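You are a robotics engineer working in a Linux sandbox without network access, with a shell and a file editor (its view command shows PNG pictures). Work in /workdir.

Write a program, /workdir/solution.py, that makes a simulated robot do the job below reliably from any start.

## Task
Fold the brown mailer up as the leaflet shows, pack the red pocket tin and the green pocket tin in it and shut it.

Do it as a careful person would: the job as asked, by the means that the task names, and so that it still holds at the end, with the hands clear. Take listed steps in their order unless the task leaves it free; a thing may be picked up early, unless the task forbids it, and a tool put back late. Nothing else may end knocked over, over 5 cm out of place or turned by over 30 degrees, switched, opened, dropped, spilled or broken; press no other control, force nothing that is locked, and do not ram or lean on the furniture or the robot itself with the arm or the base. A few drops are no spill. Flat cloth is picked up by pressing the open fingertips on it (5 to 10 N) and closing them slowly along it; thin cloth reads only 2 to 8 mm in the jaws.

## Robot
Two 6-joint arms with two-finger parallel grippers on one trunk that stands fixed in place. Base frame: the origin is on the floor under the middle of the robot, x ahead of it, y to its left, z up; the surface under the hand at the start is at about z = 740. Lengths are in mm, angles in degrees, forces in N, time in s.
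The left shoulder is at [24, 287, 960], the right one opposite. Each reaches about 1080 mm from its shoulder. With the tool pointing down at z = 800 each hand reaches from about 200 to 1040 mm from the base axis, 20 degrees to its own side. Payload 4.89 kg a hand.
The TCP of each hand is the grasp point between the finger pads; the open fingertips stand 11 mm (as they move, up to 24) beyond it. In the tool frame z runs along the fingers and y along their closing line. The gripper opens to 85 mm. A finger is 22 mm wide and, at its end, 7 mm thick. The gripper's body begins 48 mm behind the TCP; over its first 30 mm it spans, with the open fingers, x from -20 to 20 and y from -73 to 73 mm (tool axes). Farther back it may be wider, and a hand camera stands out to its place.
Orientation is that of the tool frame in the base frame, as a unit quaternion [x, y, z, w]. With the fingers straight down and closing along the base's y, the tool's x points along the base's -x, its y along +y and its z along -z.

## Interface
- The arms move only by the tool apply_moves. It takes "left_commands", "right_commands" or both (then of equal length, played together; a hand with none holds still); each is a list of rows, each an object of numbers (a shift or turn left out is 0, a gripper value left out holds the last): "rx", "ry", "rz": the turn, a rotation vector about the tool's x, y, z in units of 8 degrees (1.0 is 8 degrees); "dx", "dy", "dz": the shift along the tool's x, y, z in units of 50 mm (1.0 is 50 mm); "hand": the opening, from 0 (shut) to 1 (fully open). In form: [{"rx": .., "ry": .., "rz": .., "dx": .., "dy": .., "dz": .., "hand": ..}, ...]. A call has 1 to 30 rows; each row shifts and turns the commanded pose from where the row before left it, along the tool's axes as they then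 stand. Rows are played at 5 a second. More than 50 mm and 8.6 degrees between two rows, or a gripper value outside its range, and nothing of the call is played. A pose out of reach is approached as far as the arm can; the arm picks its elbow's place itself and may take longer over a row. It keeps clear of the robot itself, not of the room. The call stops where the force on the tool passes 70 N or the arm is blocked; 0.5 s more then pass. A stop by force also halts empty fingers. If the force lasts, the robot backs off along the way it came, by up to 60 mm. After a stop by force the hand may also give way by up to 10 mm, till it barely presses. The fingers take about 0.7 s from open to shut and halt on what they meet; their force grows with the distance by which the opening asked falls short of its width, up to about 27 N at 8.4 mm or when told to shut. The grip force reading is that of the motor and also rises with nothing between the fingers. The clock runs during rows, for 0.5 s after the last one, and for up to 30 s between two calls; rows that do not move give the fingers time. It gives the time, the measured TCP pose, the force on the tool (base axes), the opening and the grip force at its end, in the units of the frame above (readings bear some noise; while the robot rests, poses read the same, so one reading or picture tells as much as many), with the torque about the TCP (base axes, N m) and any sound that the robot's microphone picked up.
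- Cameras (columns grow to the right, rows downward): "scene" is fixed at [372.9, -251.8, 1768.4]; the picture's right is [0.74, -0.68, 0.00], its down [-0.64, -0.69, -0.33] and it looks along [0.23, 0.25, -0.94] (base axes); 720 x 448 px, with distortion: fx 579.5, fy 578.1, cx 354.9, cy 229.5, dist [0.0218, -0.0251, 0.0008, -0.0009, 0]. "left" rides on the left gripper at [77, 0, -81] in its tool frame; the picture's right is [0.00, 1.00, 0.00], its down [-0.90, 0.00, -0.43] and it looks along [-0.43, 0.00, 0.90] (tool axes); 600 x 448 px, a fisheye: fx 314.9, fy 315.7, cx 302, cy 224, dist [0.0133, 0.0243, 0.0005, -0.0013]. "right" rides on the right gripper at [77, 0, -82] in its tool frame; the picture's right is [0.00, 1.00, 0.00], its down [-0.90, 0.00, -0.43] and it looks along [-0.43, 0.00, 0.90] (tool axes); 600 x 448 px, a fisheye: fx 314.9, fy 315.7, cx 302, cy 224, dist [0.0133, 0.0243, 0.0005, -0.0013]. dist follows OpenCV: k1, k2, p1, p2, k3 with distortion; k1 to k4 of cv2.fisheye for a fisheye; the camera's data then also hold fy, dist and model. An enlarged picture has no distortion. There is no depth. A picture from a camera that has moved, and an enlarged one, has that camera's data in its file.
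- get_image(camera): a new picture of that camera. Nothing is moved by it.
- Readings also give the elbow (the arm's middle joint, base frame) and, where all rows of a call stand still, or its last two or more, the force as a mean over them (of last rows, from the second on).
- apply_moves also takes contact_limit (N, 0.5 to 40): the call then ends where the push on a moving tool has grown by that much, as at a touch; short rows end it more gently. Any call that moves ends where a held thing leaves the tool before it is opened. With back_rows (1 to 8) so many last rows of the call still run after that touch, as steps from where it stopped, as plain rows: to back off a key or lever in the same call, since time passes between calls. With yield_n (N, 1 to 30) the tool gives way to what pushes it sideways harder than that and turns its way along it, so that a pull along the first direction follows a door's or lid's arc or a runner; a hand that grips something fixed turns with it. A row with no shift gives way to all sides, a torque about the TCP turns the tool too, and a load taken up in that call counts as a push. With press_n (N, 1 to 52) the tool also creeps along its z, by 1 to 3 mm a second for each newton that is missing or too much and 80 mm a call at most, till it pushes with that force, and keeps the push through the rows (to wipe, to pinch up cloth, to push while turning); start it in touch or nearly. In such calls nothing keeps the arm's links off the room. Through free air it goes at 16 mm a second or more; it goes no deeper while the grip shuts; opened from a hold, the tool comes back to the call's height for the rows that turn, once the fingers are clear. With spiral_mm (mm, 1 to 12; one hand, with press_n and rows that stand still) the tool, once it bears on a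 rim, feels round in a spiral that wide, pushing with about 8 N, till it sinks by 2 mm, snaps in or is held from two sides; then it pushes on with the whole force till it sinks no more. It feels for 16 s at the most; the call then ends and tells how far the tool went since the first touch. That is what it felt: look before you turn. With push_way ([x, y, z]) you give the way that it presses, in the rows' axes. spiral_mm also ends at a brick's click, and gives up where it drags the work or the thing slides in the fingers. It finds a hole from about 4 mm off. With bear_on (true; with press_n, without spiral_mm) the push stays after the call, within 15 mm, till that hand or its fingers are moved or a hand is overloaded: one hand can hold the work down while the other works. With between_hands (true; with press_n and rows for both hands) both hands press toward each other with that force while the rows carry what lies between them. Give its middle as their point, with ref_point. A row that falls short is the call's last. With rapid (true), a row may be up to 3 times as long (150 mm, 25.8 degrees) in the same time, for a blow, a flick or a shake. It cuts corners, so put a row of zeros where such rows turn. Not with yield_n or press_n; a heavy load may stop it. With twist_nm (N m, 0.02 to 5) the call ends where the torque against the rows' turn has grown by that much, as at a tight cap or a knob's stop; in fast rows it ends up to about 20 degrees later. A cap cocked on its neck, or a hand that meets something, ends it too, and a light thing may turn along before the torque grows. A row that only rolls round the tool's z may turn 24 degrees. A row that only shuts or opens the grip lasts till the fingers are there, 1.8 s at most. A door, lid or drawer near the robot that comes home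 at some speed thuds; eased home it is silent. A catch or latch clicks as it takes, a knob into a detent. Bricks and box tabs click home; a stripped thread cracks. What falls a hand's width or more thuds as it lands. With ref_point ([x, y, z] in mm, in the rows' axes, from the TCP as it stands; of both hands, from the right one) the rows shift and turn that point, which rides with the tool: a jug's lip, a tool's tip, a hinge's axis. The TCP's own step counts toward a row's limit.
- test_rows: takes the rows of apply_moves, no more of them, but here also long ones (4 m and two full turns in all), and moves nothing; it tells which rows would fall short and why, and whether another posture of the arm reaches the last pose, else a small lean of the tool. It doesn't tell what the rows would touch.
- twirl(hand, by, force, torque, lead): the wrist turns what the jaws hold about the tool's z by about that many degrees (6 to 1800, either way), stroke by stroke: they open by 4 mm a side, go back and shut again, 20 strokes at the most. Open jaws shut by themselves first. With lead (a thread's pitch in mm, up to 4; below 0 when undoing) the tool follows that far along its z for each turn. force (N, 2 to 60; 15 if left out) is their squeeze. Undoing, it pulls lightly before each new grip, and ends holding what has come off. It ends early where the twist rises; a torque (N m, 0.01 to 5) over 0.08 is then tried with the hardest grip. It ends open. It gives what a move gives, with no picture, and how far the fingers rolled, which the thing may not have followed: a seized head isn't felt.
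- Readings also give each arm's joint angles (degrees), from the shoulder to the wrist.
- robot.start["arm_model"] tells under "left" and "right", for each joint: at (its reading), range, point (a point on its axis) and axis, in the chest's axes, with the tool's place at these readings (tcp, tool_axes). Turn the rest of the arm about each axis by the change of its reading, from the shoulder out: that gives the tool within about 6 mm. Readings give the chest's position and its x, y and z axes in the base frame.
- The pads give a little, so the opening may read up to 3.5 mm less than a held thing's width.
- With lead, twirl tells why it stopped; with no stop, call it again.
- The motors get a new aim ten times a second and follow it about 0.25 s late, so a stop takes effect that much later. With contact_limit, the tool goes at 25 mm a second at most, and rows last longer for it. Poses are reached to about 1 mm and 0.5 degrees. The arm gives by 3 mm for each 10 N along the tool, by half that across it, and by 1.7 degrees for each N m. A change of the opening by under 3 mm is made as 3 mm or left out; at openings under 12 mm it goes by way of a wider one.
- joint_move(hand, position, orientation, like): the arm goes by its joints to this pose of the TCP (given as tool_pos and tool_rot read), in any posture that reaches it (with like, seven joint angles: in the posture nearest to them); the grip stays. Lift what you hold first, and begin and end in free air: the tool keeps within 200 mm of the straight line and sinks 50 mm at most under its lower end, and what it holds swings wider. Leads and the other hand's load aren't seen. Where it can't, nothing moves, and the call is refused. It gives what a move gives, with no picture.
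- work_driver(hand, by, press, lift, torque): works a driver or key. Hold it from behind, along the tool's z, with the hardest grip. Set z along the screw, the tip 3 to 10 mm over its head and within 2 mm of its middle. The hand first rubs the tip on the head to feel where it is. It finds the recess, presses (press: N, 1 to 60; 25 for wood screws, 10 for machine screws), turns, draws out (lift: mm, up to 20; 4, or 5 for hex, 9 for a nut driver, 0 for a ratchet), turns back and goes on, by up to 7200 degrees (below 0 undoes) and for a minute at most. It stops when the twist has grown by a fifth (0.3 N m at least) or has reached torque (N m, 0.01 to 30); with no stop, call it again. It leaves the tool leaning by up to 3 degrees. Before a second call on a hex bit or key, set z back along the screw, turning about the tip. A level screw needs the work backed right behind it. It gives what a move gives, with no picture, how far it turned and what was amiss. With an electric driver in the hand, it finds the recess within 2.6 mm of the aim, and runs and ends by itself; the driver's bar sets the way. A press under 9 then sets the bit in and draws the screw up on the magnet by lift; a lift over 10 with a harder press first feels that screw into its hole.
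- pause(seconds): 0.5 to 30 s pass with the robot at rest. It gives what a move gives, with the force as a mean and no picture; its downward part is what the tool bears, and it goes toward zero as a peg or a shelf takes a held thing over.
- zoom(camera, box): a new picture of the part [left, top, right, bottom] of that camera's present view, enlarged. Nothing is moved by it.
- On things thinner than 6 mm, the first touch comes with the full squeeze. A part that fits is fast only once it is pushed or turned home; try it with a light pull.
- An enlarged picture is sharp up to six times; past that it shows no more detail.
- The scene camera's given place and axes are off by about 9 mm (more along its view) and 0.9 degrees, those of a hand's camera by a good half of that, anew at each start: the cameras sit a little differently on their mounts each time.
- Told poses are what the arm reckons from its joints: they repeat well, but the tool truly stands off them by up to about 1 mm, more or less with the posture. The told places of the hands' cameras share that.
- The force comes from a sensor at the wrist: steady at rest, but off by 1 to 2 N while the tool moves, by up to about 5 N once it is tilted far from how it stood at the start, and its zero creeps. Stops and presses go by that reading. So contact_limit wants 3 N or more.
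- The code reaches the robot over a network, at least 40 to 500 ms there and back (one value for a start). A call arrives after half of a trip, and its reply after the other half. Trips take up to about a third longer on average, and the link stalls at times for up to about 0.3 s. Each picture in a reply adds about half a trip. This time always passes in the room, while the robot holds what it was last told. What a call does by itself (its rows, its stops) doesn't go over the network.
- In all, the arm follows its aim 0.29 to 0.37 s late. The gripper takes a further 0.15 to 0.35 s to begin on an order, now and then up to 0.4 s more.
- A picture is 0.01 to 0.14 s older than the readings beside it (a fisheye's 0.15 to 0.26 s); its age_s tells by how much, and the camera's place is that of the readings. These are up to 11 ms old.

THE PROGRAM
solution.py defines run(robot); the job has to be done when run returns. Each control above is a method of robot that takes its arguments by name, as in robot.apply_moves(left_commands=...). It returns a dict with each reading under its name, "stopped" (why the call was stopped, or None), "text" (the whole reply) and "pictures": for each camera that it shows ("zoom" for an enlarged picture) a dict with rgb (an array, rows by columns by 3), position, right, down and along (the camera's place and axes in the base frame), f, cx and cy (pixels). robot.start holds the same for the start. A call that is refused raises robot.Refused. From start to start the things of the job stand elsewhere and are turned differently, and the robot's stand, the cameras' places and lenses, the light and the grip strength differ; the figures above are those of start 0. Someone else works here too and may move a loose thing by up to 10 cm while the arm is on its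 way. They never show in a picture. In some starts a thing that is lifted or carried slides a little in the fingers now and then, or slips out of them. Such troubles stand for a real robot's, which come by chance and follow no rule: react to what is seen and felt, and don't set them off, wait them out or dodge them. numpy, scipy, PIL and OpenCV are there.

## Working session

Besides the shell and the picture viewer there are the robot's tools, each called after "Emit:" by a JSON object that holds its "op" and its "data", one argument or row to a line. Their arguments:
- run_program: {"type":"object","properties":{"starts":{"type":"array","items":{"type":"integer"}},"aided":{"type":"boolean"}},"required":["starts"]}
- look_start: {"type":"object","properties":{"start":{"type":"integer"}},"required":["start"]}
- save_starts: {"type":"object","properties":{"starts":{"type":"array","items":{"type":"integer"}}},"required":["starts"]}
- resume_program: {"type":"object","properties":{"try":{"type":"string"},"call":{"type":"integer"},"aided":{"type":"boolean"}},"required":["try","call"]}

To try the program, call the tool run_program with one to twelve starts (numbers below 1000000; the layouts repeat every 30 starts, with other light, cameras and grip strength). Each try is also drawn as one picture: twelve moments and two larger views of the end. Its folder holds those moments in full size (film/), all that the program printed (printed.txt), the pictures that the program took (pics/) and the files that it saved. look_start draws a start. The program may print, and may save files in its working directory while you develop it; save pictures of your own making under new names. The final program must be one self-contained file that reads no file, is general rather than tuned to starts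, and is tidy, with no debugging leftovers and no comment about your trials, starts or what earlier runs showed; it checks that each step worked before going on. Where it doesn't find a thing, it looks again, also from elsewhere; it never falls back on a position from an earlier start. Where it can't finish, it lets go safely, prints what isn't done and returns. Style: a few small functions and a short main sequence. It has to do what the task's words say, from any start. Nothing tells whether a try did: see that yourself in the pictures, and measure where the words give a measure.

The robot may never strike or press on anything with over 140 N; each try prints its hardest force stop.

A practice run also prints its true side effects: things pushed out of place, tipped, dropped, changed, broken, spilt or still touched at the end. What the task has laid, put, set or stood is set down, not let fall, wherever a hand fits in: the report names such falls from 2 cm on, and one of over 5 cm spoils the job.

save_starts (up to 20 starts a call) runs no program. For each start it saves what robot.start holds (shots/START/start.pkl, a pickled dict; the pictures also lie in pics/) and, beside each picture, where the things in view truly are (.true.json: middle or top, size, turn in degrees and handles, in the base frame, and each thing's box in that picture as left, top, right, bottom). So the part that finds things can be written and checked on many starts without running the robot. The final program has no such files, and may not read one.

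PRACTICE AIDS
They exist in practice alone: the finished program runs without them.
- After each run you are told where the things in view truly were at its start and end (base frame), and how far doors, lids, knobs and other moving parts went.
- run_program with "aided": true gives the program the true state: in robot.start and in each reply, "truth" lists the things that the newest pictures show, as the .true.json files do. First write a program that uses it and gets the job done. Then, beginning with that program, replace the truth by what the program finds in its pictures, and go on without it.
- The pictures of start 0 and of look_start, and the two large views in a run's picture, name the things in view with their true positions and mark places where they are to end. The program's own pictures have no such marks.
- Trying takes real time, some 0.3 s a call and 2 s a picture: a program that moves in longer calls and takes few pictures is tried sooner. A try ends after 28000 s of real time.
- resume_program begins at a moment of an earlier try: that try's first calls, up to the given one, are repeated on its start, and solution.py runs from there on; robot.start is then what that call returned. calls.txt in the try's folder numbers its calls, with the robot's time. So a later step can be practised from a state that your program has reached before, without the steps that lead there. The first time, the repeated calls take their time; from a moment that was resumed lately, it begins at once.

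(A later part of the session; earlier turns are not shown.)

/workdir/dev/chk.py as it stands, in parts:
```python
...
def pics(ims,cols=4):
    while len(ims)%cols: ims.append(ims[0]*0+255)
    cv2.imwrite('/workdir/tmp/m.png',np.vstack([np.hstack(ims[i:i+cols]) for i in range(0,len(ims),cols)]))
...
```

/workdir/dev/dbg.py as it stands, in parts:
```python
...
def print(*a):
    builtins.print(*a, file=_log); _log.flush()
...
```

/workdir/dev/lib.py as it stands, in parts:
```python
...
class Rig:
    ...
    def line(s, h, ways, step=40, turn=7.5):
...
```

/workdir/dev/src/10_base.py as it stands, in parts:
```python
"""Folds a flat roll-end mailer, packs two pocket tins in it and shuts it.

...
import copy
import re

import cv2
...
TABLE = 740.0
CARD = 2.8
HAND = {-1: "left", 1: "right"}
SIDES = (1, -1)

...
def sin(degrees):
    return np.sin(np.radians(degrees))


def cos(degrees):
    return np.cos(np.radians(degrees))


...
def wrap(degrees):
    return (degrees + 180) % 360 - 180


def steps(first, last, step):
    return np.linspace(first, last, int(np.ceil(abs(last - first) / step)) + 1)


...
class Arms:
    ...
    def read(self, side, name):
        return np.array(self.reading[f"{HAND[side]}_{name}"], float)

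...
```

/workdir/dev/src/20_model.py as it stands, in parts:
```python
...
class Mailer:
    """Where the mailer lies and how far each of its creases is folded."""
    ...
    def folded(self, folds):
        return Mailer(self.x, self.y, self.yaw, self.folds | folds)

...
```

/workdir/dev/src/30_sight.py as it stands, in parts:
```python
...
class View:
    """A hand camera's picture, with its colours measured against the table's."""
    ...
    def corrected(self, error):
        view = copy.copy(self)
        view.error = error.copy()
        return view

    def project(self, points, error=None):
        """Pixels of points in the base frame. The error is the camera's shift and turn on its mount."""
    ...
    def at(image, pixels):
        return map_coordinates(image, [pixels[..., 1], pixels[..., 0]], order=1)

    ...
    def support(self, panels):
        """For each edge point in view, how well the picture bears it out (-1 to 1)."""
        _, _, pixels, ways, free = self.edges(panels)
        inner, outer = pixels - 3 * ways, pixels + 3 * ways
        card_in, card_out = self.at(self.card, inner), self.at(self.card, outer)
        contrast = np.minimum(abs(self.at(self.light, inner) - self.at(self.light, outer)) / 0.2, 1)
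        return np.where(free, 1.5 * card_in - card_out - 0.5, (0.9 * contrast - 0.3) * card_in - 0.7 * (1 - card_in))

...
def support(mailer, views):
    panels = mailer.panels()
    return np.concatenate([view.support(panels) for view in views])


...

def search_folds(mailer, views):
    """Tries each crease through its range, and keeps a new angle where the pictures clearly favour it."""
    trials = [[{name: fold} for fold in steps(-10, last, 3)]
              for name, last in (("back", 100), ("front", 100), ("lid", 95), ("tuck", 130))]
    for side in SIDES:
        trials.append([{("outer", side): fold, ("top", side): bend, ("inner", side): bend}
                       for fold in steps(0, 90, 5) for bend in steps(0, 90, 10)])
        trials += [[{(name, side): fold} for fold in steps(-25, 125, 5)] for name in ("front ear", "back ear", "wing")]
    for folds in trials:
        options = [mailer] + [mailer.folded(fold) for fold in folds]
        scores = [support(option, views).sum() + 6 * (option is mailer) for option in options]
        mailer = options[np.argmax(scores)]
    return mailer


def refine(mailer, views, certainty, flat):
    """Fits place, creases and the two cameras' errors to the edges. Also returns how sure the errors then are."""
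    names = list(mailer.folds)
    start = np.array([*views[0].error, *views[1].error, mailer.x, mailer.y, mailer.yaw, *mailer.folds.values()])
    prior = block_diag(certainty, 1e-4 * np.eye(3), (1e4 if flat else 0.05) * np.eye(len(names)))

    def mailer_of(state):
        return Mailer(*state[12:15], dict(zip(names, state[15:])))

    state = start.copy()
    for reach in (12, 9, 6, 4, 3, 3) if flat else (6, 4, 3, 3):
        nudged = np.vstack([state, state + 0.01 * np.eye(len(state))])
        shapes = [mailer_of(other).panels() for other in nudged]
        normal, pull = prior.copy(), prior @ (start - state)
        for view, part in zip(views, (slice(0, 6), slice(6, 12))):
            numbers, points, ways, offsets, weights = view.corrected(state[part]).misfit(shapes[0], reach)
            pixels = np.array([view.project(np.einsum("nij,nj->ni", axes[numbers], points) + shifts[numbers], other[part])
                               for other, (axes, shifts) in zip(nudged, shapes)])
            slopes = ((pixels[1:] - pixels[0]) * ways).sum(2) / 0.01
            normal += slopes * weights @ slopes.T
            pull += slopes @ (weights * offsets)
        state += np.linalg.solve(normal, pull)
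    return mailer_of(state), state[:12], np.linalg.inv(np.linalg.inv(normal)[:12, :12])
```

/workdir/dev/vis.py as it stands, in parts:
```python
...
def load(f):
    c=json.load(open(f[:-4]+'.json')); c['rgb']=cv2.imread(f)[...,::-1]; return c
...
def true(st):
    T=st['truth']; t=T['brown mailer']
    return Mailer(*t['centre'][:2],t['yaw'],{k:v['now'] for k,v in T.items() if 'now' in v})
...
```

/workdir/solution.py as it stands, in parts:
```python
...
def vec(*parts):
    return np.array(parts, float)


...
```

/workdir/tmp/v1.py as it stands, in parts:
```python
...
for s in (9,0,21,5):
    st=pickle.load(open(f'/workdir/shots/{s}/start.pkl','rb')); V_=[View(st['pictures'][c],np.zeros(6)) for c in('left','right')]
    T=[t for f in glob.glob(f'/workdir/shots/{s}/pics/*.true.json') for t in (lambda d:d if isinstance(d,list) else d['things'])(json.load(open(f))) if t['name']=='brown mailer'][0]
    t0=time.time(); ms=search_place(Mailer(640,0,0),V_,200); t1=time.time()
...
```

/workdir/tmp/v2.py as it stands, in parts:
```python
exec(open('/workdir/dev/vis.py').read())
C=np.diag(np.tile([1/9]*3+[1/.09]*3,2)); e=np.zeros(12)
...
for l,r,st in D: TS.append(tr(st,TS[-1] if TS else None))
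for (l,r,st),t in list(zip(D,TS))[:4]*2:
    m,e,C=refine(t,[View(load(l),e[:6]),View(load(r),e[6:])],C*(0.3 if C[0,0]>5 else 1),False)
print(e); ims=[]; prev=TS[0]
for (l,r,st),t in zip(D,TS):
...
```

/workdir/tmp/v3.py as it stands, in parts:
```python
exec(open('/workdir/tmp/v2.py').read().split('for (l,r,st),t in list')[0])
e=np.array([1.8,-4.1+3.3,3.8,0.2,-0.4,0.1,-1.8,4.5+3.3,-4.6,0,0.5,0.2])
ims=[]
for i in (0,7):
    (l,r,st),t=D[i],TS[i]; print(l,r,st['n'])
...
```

View /workdir/tmp/m.png

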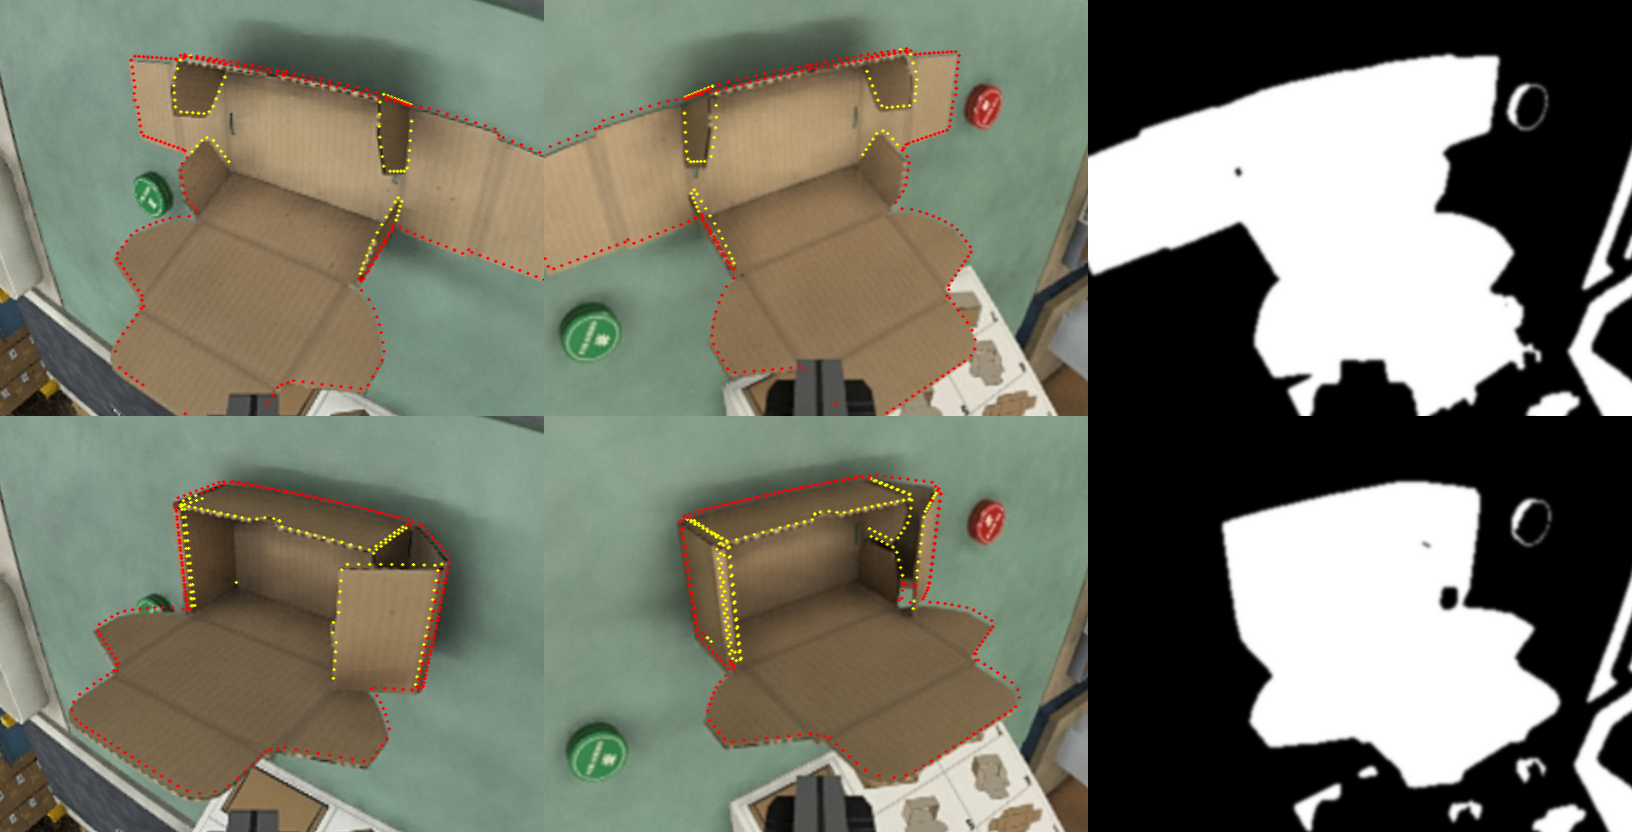

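```bash
cd /workdir; python3 - <<'E'
s=open('tmp/v2.py').read()
a=s.index('for (l,r,st),t in list'); b=s.index('print(e); ims')
s=s[:a]+"e=np.array([1.8,-4.1+3.3,3.8,0.2,-0.4,0.1,-1.8,4.5+3.3,-4.6,0,0.5,0.2])\n#MAIN\n"+s[b:]
open('tmp/v2.py','w').write(s)
E
python3 tmp/v2.py
```

```text
[ 1.8 -0.8  3.8  0.2 -0.4  0.1 -1.8  7.8 -4.6  0.   0.5  0.2]
31_ 55 6.2s 0.69/482 (486) d[2.0 -2.3 0.4] front71(68) back62(66) lid6(0) outR4(0) topR-3(0) innR-3(-0) outL5(0) topL-5(-0) innL-4(0)
31_ 64 5.7s 0.74/476 (472) d[2.4 -2.2 0.9] back64(66) lid5(1) outL3(1) topL-2(0) innL-2(0)
31_ 73 5.9s 0.74/471 (476) d[3.1 -1.8 0.1] 
31_ 82 6.1s 0.75/538 (531) d[3.3 -2.1 0.1] front76(79) back76(82)
31_ 99 7.1s 0.73/544 (545) d[2.9 -1.4 0.0] front76(79) topR35(44) innR68(61)
31_ 108 6.1s 0.71/524 (524) d[2.7 -1.6 0.4] front72(75) topR42(34) innR42(49) FEl75(78) BEl75(78)
32_ 106 5.0s 0.73/548 (525) d[2.8 -1.8 -0.0] tuck-2(1) FEr82(90) BEr80(90) innR94(87) FEl82(85)
33_ 115 5.0s 0.71/541 (537) d[3.6 -2.2 0.0] tuck-3(1) FEr102(90) innR85(88) FEl91(87) outL47(50) innL48(43)
33_ 124 5.3s 0.73/553 (548) d[3.6 -2.1 0.0] tuck-2(1) FEr102(90) FEl90(87) BEl89(86) outL47(50) topL56(53)
33_ 130 5.2s 0.73/566 (556) d[3.4 -2.2 0.0] tuck-3(1) FEr102(90) BEr105(90) FEl91(87) outL47(50) topL56(53)
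33_ 140 5.0s 0.72/544 (551) d[3.3 -2.7 0.4] FEr105(90) BEl-2(86) topL71(62) innL67(49)
33_ 151 5.2s 0.71/558 (549) d[2.7 -2.4 0.4] FEr103(90) BEr122(90) FEl89(86) BEl89(86) outL41(44)
33_ 162 5.9s 0.72/563 (547) d[1.8 -3.2 0.5] BEr92(90) winR94(98) innR85(88) FEl90(86) BEl88(84) topL60(53) innL38(43)
34_ 115 5.1s 0.67/533 (532) d[3.4 -1.1 -0.2] tuck-2(1) FEl83(90) BEl81(90) topL54(92) innL58(88)
34_ 124 6.1s 0.72/562 (534) d[3.3 -1.6 -0.2] tuck-2(1) FEl103(90) BEl102(90) topL99(92)
34_ 130 5.0s 0.73/553 (544) d[3.1 -1.5 -0.1] tuck-3(1) FEr87(90) topR88(91) BEl102(90) topL96(92) innL84(88)
34_ 142 5.0s 0.74/626 (621) d[3.4 -1.7 0.3] BEl102(90) topL100(90)
34_ 154 5.5s 0.73/632 (614) d[3.4 -1.9 0.4] BEr93(90) winR93(96) topR75(91) innR83(88) BEl103(90) topL94(89) innL86(90)
34_ 166 5.6s 0.74/658 (641) d[2.7 -2.3 0.1] BEr105(90) BEl102(90) topL97(89)
35_ 200 5.0s 0.46/373 (528) d[3.7 -2.4 -0.1] back70(91) lid-12(92) tuck68(88) BEr92(90) winR-5(96) topR95(90) innR93(89) FEl94(90) BEl94(90) winL20(95) topL99(89)
```

```bash
cd /workdir; python3 - <<'E'
p='/workdir/dev/src/30_sight.py'; s=open(p).read()
a=s.index('def search_folds'); b=s.index('    def mailer_of')
s=s[:a]+'''def search_folds(mailer, views, names):
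    """Tries each named crease through its range, and takes a new angle where the pictures clearly favour it."""
    for name in names:
        if name[0] == "outer":
            side = name[1]
            trials = [{name: fold, ("top", side): bend, ("inner", side): bend}
                      for fold, bend in [(90, 90), *itertools.product(steps(0, 70, 5), steps(0, 70, 10))]]
        else:
            trials = [{name: fold} for fold in (steps(-9, 99, 3) if name in ("back", "front", "lid") else steps(-25, 125, 5))]
        options = [mailer] + [mailer.folded(folds) for folds in trials]
        mailer = max(options, key=lambda option: support(option, views).sum() + 6 * (option is options[0]))
    return mailer


def refine(mailer, views, certainty, loose):
    """Fits the place, the loose creases and the two cameras' errors to the edges; tells how sure the errors then are."""
    start = np.array([*views[0].error, *views[1].error, mailer.x, mailer.y, mailer.yaw, *map(mailer.folds.get, loose)])
    prior = block_diag(certainty, np.diag([1e-4] * 3 + [0.05] * len(loose)))

'''+s[b:]
s=s.replace("dict(zip(names, state[15:])))","mailer.folds | dict(zip(loose, state[15:])))").replace("(12, 9, 6, 4, 3, 3) if flat else (6, 4, 3, 3)","(7, 5, 4, 3, 3) if loose else (12, 9, 6, 4, 3, 3)")
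s+='''

def find_edge(views):
    """The x of the table's near edge, where the floor's grey gives way to the table's colour."""
    points = np.mgrid[250:700:2, -450:450:10, TABLE:TABLE + 1].transpose(1, 2, 3, 0)[:, :, 0]
    rise = 0
    for view in views:
        pixels = view.project(points)
        table = view.at(np.float32(np.hypot(view.red, view.yellow) < 0.1), pixels)
        clear = view.at(view.known * (1 - view.card), pixels)
        rise += ((table[8:] - table[:-8]) * clear[8:] * clear[:-8]).sum(1)
    rise = np.convolve(rise, np.ones(7) / 7, "same")
    return points[rise.argmax() + 4, 0, 0] if rise.max() > 15 else None


def find_tin(views, colour, floor, middle, spread):
    """The place of the tin that stands on that floor: a round rim with its colour inside. None if it isn't seen."""
    ring = np.array([(cos(angle), sin(angle), 0) for angle in range(0, 360, 15)])
    tinted = [np.float32(view.red > 0.62 + view.yellow.clip(0) / 2 if colour == "red" else view.red < -0.14) for view in views]

    def tint(places):
        points = places[:, None] + np.vstack([ring[::2] * 24 - 6 * W, ring[::3] * 14])
        return np.max([view.at(mask * view.known, view.project(points)).mean(1) for view, mask in zip(views, tinted)], axis=0)

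    def rim(places):
        total = 0
        for view in views:
            inner, outer = (view.project(places[:, None] + ring * radius) for radius in (TIN - 1.5, TIN + 1.5))
            change = np.hypot(*(view.at(image, inner) - view.at(image, outer) for image in (view.red, view.light)))
            total += (np.tanh(change / 0.3) * view.at(view.known, outer)).mean(1)
        return total

    def around(middle, spread, step):
        return np.mgrid[-spread:spread:step, -spread:spread:step, :1].reshape(3, -1).T + (*middle[:2], floor + TIN_HEIGHT)

    places = around(middle, spread, 8)
    places = np.unique(np.vstack([around(place, 4, 2) for place in places[tint(places) > 0.25]] or [places[:1]]), axis=0)
    places = around(places[(rim(places) + 0.5 * tint(places)).argmax()], 3, 0.5)
    scores = rim(places) + 0.5 * tint(places)
    return places[scores.argmax(), :2], scores.max()
'''
open(p,'w').write(s)
p='/workdir/dev/src/10_base.py'; s=open(p).read()
s=s.replace("import re\n","import itertools\nimport re\n").replace("CARD = 2.8\n","CARD = 2.8\nTIN, TIN_HEIGHT = 27.0, 18.0\n")
open(p,'w').write(s)
E
cat > tmp/v4.py <<'E'
exec(open('/workdir/dev/vis.py').read())
C0=np.diag(np.tile([1/9]*3+[1/.09]*3,2)); out={}
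for s in range(30):
    st=pickle.load(open(f'/workdir/shots/{s}/start.pkl','rb')); V_=[View(st['pictures'][c],np.zeros(6)) for c in('left','right')]
    T={t['name']:t for f in glob.glob(f'/workdir/shots/{s}/pics/*.true.json') for t in (lambda d:d if isinstance(d,list) else d['things'])(json.load(open(f)))}
    t=T['brown mailer']; m,e,C=refine(Mailer(*t['centre'][:2],t['yaw']),V_,C0,[]); V_=[v.corrected(e[6*i:6*i+6]) for i,v in enumerate(V_)]
    edge=find_edge(V_); line='%2d e%s m%s %4d |'%(s,edge,np.int32(t['centre'][:2]),wrap(t['yaw']+90)); tins=[]
    for c in('red','green'):
        p,sc=find_tin(V_,c,TABLE,(750,0),560); tt=T.get(c+' pocket tin'); tins.append(tt and tt['centre'][:2])
        line+=' %s d%s %.2f'%((np.int32(tt['centre'][:2]),np.int32(np.round(p-tt['centre'][:2]-(m.x-t['centre'][0],m.y-t['centre'][1]))),sc) if tt else (None,p,sc))
    print(line.replace('.0 ',' ')); out[s]=(edge,*t['centre'][:2],t['yaw'],tins)
pickle.dump(out,open('/workdir/tmp/layouts.pkl','wb'))
E
time python3 tmp/v4.py
```

```text
 0 e418 m[563 -28]  -31 | [542 268] d[-1 -3] 1.44 [ 707 -410] d[1 4] 0.84
 1 e418 m[568  43]  -11 | [762 253] d[-1 -1] 1.95 [ 574 -253] d[-389 -307] 0.00
 2 e468 m[ 725 -104]  151 | [692 136] d[ 0 -2] 2.17 [ 680 -421] d[-3 -1] 1.22
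 3 e468 m[686  27] -154 | [665 370] d[ 1 -1] 2.03 [ 809 -196] d[-7 -5] 0.77
 4 e562 m[749  41] -169 | [852 238] d[-2 -1] 1.45 [ 766 -309] d[-225  201] 1.02
 5 e520 m[747 -26] -151 | [805 266] d[ -4 -21] 0.75 [ 733 -279] d[-264  452] 1.01
 6 e522 m[704  28]  179 | [789 329] d[-1 -1] 1.20 [ 983 -216] d[ 0 -3] 0.67
 7 e422 m[584  15]    8 | [674 319] d[-3 -1] 1.40 [ 747 -148] d[-6 -3] 1.64
 8 e368 m[554   1]  -37 | [744 230] d[-1  0] 1.01 [ 615 -408] d[-2  5] 1.26
 9 e468 m[554 -14]    3 | [617 267] d[-2  0] 2.18 [ 742 -205] d[1 2] 1.06
10 e470 m[623 -65]  -15 | [699 201] d[-2  0] 1.43 [ 781 -359] d[-1  1] 1.27
11 e418 m[531  48]   -8 | [692 295] d[1 0] 1.37 [ 702 -192] d[-1  0] 1.14
12 e422 m[ 553 -131]  -14 | [658 168] d[-1 -2] 2.13 [ 614 -376] d[-3  3] 0.96
13 e368 m[ 537 -117]  -36 | [698 253] d[-4 -3] 1.57 [ 581 -511] d[-4  5] 1.15
14 e476 m[748  12]  167 | [766 469] d[-4 -2] 1.40 [ 652 -271] d[-471 -287] 0.00
15 e518 m[697  13]  113 | [777 303] d[-4 -1] 1.50 [ 768 -293] d[-248  373] 0.64
16 e412 m[523 -44]   19 | [668 372] d[0 0] 1.55 [ 814 -105] d[-1  0] 0.63
17 e472 m[700 -68]   92 | [781 328] d[ 0 -1] 1.27 [ 704 -285] d[0 0] 1.58
18 e514 m[709 -62]  -99 | [818 203] d[-2 -2] 1.38 [ 853 -332] d[-7  0] 0.78
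19 eNone m[550  48]  -37 | [643 329] d[-1  2] 1.47 [ 797 -195] d[-4 -2] 1.26
20 eNone m[518  72]  -20 | [706 302] d[-2 -1] 1.56 [ 598 -289] d[-3  1] 1.34
21 e516 m[691  45]  -35 | [887 328] d[2 1] 1.04 [ 864 -286] d[-5  0] 0.68
22 e524 m[694  51]  -63 | [756 318] d[-3 -2] 1.29 [ 665 -464] d[-1  7] 1.03
23 e560 m[754  91]   26 | [821 391] d[ 2 -3] 1.04 [ 865 -353] d[-332  260] 1.16
24 e466 m[600  51]   26 | [615 317] d[-2  0] 1.42 [ 684 -269] d[-4  2] 1.02
25 e516 m[716  23]  -82 | [612 357] d[ 0 -1] 1.43 [ 963 -282] d[-525  107] 0.79
26 e566 m[737 -63]  117 | [907 304] d[-2 -2] 1.64 [ 876 -253] d[-1  2] 1.23
27 e516 m[ 645 -117]   -4 | [658 174] d[-1 -1] 2.21 [ 745 -329] d[-1  1] 0.84
28 e466 m[605  73]   14 | [875 404] d[ 0 -2] 1.26 [ 836 -212] d[-5  0] 1.01
29 e422 m[613 -26] -124 | [527 215] d[0 0] 1.41 [ 608 -448] d[-1  1] 1.24
real	0m20.215s
user	0m17.451s
sys	0m0.977s
```

```bash
cd /workdir; cat > tmp/v5.py <<'E'
exec(open('/workdir/dev/vis.py').read())
L=pickle.load(open('/workdir/tmp/layouts.pkl','rb')); ims=[]; ims2=[]
ring=np.array([(cos(a),sin(a),0) for a in range(0,360,30)])
for s,k in ((1,1),(4,1),(5,1),(5,0),(14,1),(15,1),(23,1),(25,1),(3,1),(9,1),(9,0),(0,1)):
    st=pickle.load(open(f'/workdir/shots/{s}/start.pkl','rb')); v=View(st['pictures'][('left','right')[k]],np.zeros(6))
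    c=vec(*L[s][4][k],758); q=v.project(c).round().astype(int)
    cr=lambda im:cv2.resize(cv2.getRectSubPix(np.ascontiguousarray(im),(70,70),tuple(map(float,q))),None,fx=2,fy=2,interpolation=cv2.INTER_CUBIC)
    ims.append(cr(v.camera['rgb'][...,::-1])); ims2.append(cr(cv2.merge([np.uint8(np.clip(128+v.red*400,0,255))]*3)))
    print(s,q,np.round(np.percentile(v.at(v.red,v.project(c+ring*18)),[10,50,90]),2).tolist(),end='; ')
pics(ims+ims2,12)
E
python3 tmp/v5.py
```

```text
1 [210 184] [0.03, 0.11, 0.17]; 4 [282 287] [-0.73, -0.3, -0.19]; 5 [300 184] [-0.08, -0.02, 0.12]; 5 [124 384] [0.03, 0.06, 0.09]; 14 [301 171] [-0.14, 0.06, 0.16]; 15 [231 308] [-0.81, -0.51, -0.23]; 23 [419 385] [0.08, 0.11, 0.14]; 25 [445 418] [-0.44, -0.03, 0.1]; 3 [262 321] [-0.74, -0.35, -0.26]; 9 [307 299] [-0.7, -0.32, -0.15]; 9 [283 103] [0.9, 1.08, 1.28]; 0 [205 266] [-0.57, -0.22, -0.09]; 
```

View /workdir/tmp/m.png

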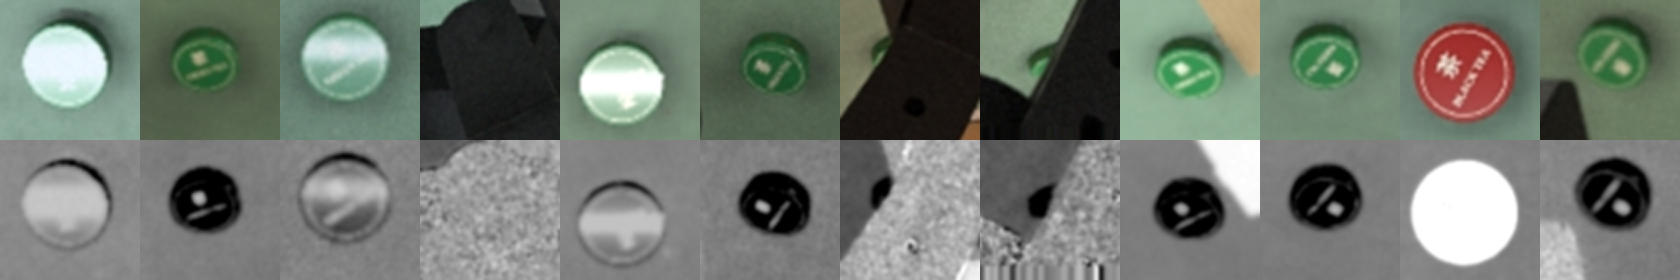

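```bash
cd /workdir; ls dev dev/src tmp; wc -l dev/src/* dev/*.py
```

```text
dev:
b.sh
chk.py
dbg.py
geom.py
l.sh
last.sh
lib.py
mont.py
src
steps1.py
vis.py

dev/src:
10_base.py
20_model.py
30_sight.py
40_paths.py
50_bench.py
60_steps.py

tmp:
c1.py
c2.py
c3.py
flat.png
geo.py
layouts.pkl
m.png
m0.png
m1.png
outl.py
stats.py
top.py
v1.py
v2.py
v3.py
v4.py
v5.py
  150 dev/src/10_base.py
   82 dev/src/20_model.py
  201 dev/src/30_sight.py
  132 dev/src/40_paths.py
   42 dev/src/50_bench.py
   93 dev/src/60_steps.py
   25 dev/chk.py
   75 dev/dbg.py
   71 dev/geom.py
   70 dev/lib.py
   10 dev/mont.py
  128 dev/steps1.py
   26 dev/vis.py
 1105 total
```

```bash
cd /workdir; cat dev/src/10_base.py dev/src/20_model.py
```

```text
"""Folds a flat roll-end mailer, packs two pocket tins in it and shuts it.

Mailer axes: u to the right, v toward the lid, w up, from the middle of the base panel.
A pose is (position, rotation, opening). Lengths are in mm, angles in degrees.
"""
import copy
import itertools
import re

import cv2
import numpy as np
from scipy.linalg import block_diag
from scipy.ndimage import map_coordinates
from scipy.spatial.transform import Rotation

TABLE = 740.0
CARD = 2.8
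TIN, TIN_HEIGHT = 27.0, 18.0
HAND = {-1: "left", 1: "right"}
SIDES = (1, -1)


class Unfinished(Exception):
    """A step could not be done."""


# ---------------------------------------------------------------- geometry

def vec(*parts):
    return np.array(parts, float)


def unit(v):
    return np.asarray(v, float) / np.linalg.norm(v)


def sin(degrees):
    return np.sin(np.radians(degrees))


def cos(degrees):
    return np.cos(np.radians(degrees))


def turn(axis, degrees):
    return cv2.Rodrigues(unit(axis) * np.radians(degrees))[0]


def wrap(degrees):
    return (degrees + 180) % 360 - 180


def steps(first, last, step):
    return np.linspace(first, last, int(np.ceil(abs(last - first) / step)) + 1)


U, V, W = np.eye(3)


def tool(lean_u=0, lean_v=0, camera=-V):
    """Tool axes, pointing down, with the wrist leaning over by the two angles."""
    z = -unit([np.tan(np.radians(lean_u)), np.tan(np.radians(lean_v)), 1])
    x = unit(camera - z * (camera @ z))
    return np.column_stack([x, np.cross(z, x), z])


def finger_length(opening):
    """How far the fingertips stand beyond the TCP."""
    return np.sqrt(57.5 ** 2 - (opening / 2 - 5.7) ** 2) - 33.0


def tips_at(point, axes, opening=0.0):
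    """The pose that has the middle between the fingertips at a point."""
    return point - axes[:, 2] * finger_length(opening), axes, opening


def touching(point, normal, axes):
    """The pose in which the shut fingertips just touch a surface, over a point of it."""
    return tips_at(point + normal * (11 * abs(normal @ axes[:, 0]) + 4.4 * abs(normal @ axes[:, 1])), axes)


def shifted(pose, by, opening=None):
    return pose[0] + by, pose[1], pose[2] if opening is None else opening


def drawn_back(pose, distance, opening=None):
    return shifted(pose, -distance * pose[1][:, 2], opening)


def swung(pose, pivot, axis, degrees):
    rotation = turn(axis, degrees)
    return pivot + rotation @ (pose[0] - pivot), rotation @ pose[1], pose[2]


# ---------------------------------------------------------------- the arms

class Arms:
    """Plays lists of poses (base frame) on the hands, keyed by side: -1 left, 1 right."""

    def __init__(self, robot):
        self.robot = robot
        self.reading = robot.start
        self.aim = {side: self.pose(side) for side in SIDES}

    def read(self, side, name):
        return np.array(self.reading[f"{HAND[side]}_{name}"], float)

    def pose(self, side):
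        axes = Rotation.from_quat(self.read(side, "tool_rot")).as_matrix()
        return self.read(side, "tool_pos"), axes, min(85.0, float(self.read(side, "grip_width")))

    def path(self, side, poses, step):
        """The poses, with as many between them as the limits of a row ask for."""
        path, (place, axes, _) = [], self.aim[side]
        for to_place, to_axes, opening in poses:
            rotation = Rotation.from_matrix(axes.T @ to_axes).as_rotvec()
            count = int(np.ceil(max(1, np.linalg.norm(to_place - place) / step, np.linalg.norm(rotation) / 0.145)))
            for share in np.arange(1, count + 1) / count:
                path.append((place + share * (to_place - place),
                             axes @ Rotation.from_rotvec(share * rotation).as_matrix(), opening))
            place, axes = to_place, to_axes
        return path

    def row(self, side, pose):
        place, axes, _ = self.aim[side]
        shift = axes.T @ (pose[0] - place) / 50
        rotation = np.degrees(Rotation.from_matrix(axes.T @ pose[1]).as_rotvec()) / 8
        self.aim[side] = pose
        return dict(zip(("dx", "dy", "dz", "rx", "ry", "rz", "hand"), map(float, [*shift, *rotation, pose[2] / 85])))

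    def move(self, ways, step=45, **limits):
        """Moves the hands together. Returns why they stopped early, or None."""
        paths = {side: self.path(side, poses, step) for side, poses in ways.items()}
        held = dict(self.aim)
        count, first = max(map(len, paths.values())), 0
        while first < count:
            last = min(count, first + 30)
            rows = {HAND[side] + "_commands": [self.row(side, path[min(i, len(path) - 1)]) for i in range(first, last)]
                    for side, path in paths.items()}
            self.reading = self.robot.apply_moves(**rows, **limits)
            why = self.reading["stopped"] or next((key for key in self.reading if "out of reach" in key), None)
            if why:
                self.aim = {side: (*self.pose(side)[:2], self.aim[side][2]) for side in SIDES}
                if "left the tool" not in why:
                    return why
                last = first + int(re.search(r"row (\d+)", why).group(1))
                paths = {side: [pose] * count for side, pose in held.items()} | paths
            first = last
        return None


# ---------------------------------------------------------------- the mailer

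def mirrored(half):
    return half + [(-u, v) for u, v in half[::-1]]


def blank():
    """Panel: (parent, a point of its crease, the crease's axis, outline when flat)."""
    ear = [(85, 54.3), (128, 54.3), (132.4, 59), (132.4, 96.8), (107.8, 111.2), (85, 112.8)]
    wing = [(77, 117.3), (85.5, 118.2), (95.2, 122), (103.8, 127.5), (114.5, 137.5), (122.7, 147.4),
            (131, 159.3), (131, 188), (77, 208.2)]
    panels = {
        "base": (None, (0, 0), (0, 0), mirrored([(88.3, -51.5), (88.3, 51.5)])),
        "front": ("base", (0, -51.5), (0, -1),
                  mirrored([(4, -104.5), (9, -108.5), (11, -114.8), (85, -114.8), (85, -51.5)])),
        "back": ("base", (0, 51.5), (0, 1), mirrored([(85, 51.5), (85, 114.3)])),
        "lid": ("back", (0, 114.3), (0, 1), mirrored([(77.5, 114.3), (77.5, 214)])),
        "tuck": ("lid", (0, 214), (0, 1),
                 mirrored([(72.5, 214), (72.5, 248), (71, 256.8), (65.5, 265), (58, 269.7), (51, 271)])),
    }
    for side in SIDES:
        for name, parent, crease, outline in (
                ("front ear", "front", 85, [(u, -v) for u, v in ear]),
                ("back ear", "back", 85, ear),
                ("wing", "lid", 77, wing),
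                ("outer", "base", 88.3, [(88.3, -51.5), (94, -53.3), (151.3, -53.3), (151.3, 53.3), (94, 53.3), (88.3, 51.5)]),
                ("top", ("outer", side), 151.3, [(151.3, -49.2), (158.2, -48.9), (158.2, 48.9), (151.3, 49.2)]),
                ("inner", ("top", side), 158.2, [(158.2, -48.9), (219.4, -46), (219.4, -8), (222.3, -8),
                                                 (222.3, 8), (219.4, 8), (219.4, 46), (158.2, 48.9)])):
            panels[name, side] = (parent, (side * crease, 0), (side, 0), [(side * u, v) for u, v in outline])
    return {name: (parent, vec(*point, 0), np.cross([*way, 0], W), np.array(outline, float))
            for name, (parent, point, way, outline) in panels.items()}


PANELS = blank()


class Mailer:
    """Where the mailer lies and how far each of its creases is folded."""

    def __init__(self, x, y, yaw, folds=None):
        self.x, self.y, self.yaw = x, y, yaw
        self.folds = {name: 0.0 for name in PANELS if name != "base"} | (folds or {})

    def folded(self, folds):
        return Mailer(self.x, self.y, self.yaw, self.folds | folds)

    @property
    def axes(self):
        return turn(W, self.yaw)

    @property
    def origin(self):
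        return vec(self.x, self.y, TABLE + CARD / 2)

    def placed(self, pose):
        """A pose in the mailer's axes, told in the base frame."""
        return self.origin + self.axes @ pose[0], self.axes @ pose[1], pose[2]

    def local(self, pose):
        return self.axes.T @ (pose[0] - self.origin), self.axes.T @ pose[1], pose[2]

    def frames(self, folds=None):
        """For each panel, the rotation and shift that take its flat outline to where it stands."""
        folds, frames = self.folds | (folds or {}), {"base": (np.eye(3), np.zeros(3))}
        for name, (parent, point, crease, _) in PANELS.items():
            if parent:
                (axes, shift), fold = frames[parent], turn(crease, folds[name])
                frames[name] = axes @ fold, shift + axes @ (point - fold @ point)
        return frames

    def panels(self):
        """The same in the base frame, as two arrays."""
        axes, shifts = map(np.array, zip(*self.frames().values()))
        return self.axes @ axes, self.origin + shifts @ self.axes.T

    def outside(self, name, u, v, folds=None):
        """A point of a panel's outer face (given as on the flat blank) and the face's normal."""
        axes, shift = self.frames(folds)[name]
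        return shift + axes @ vec(u, v, -CARD / 2), -axes[:, 2]
```

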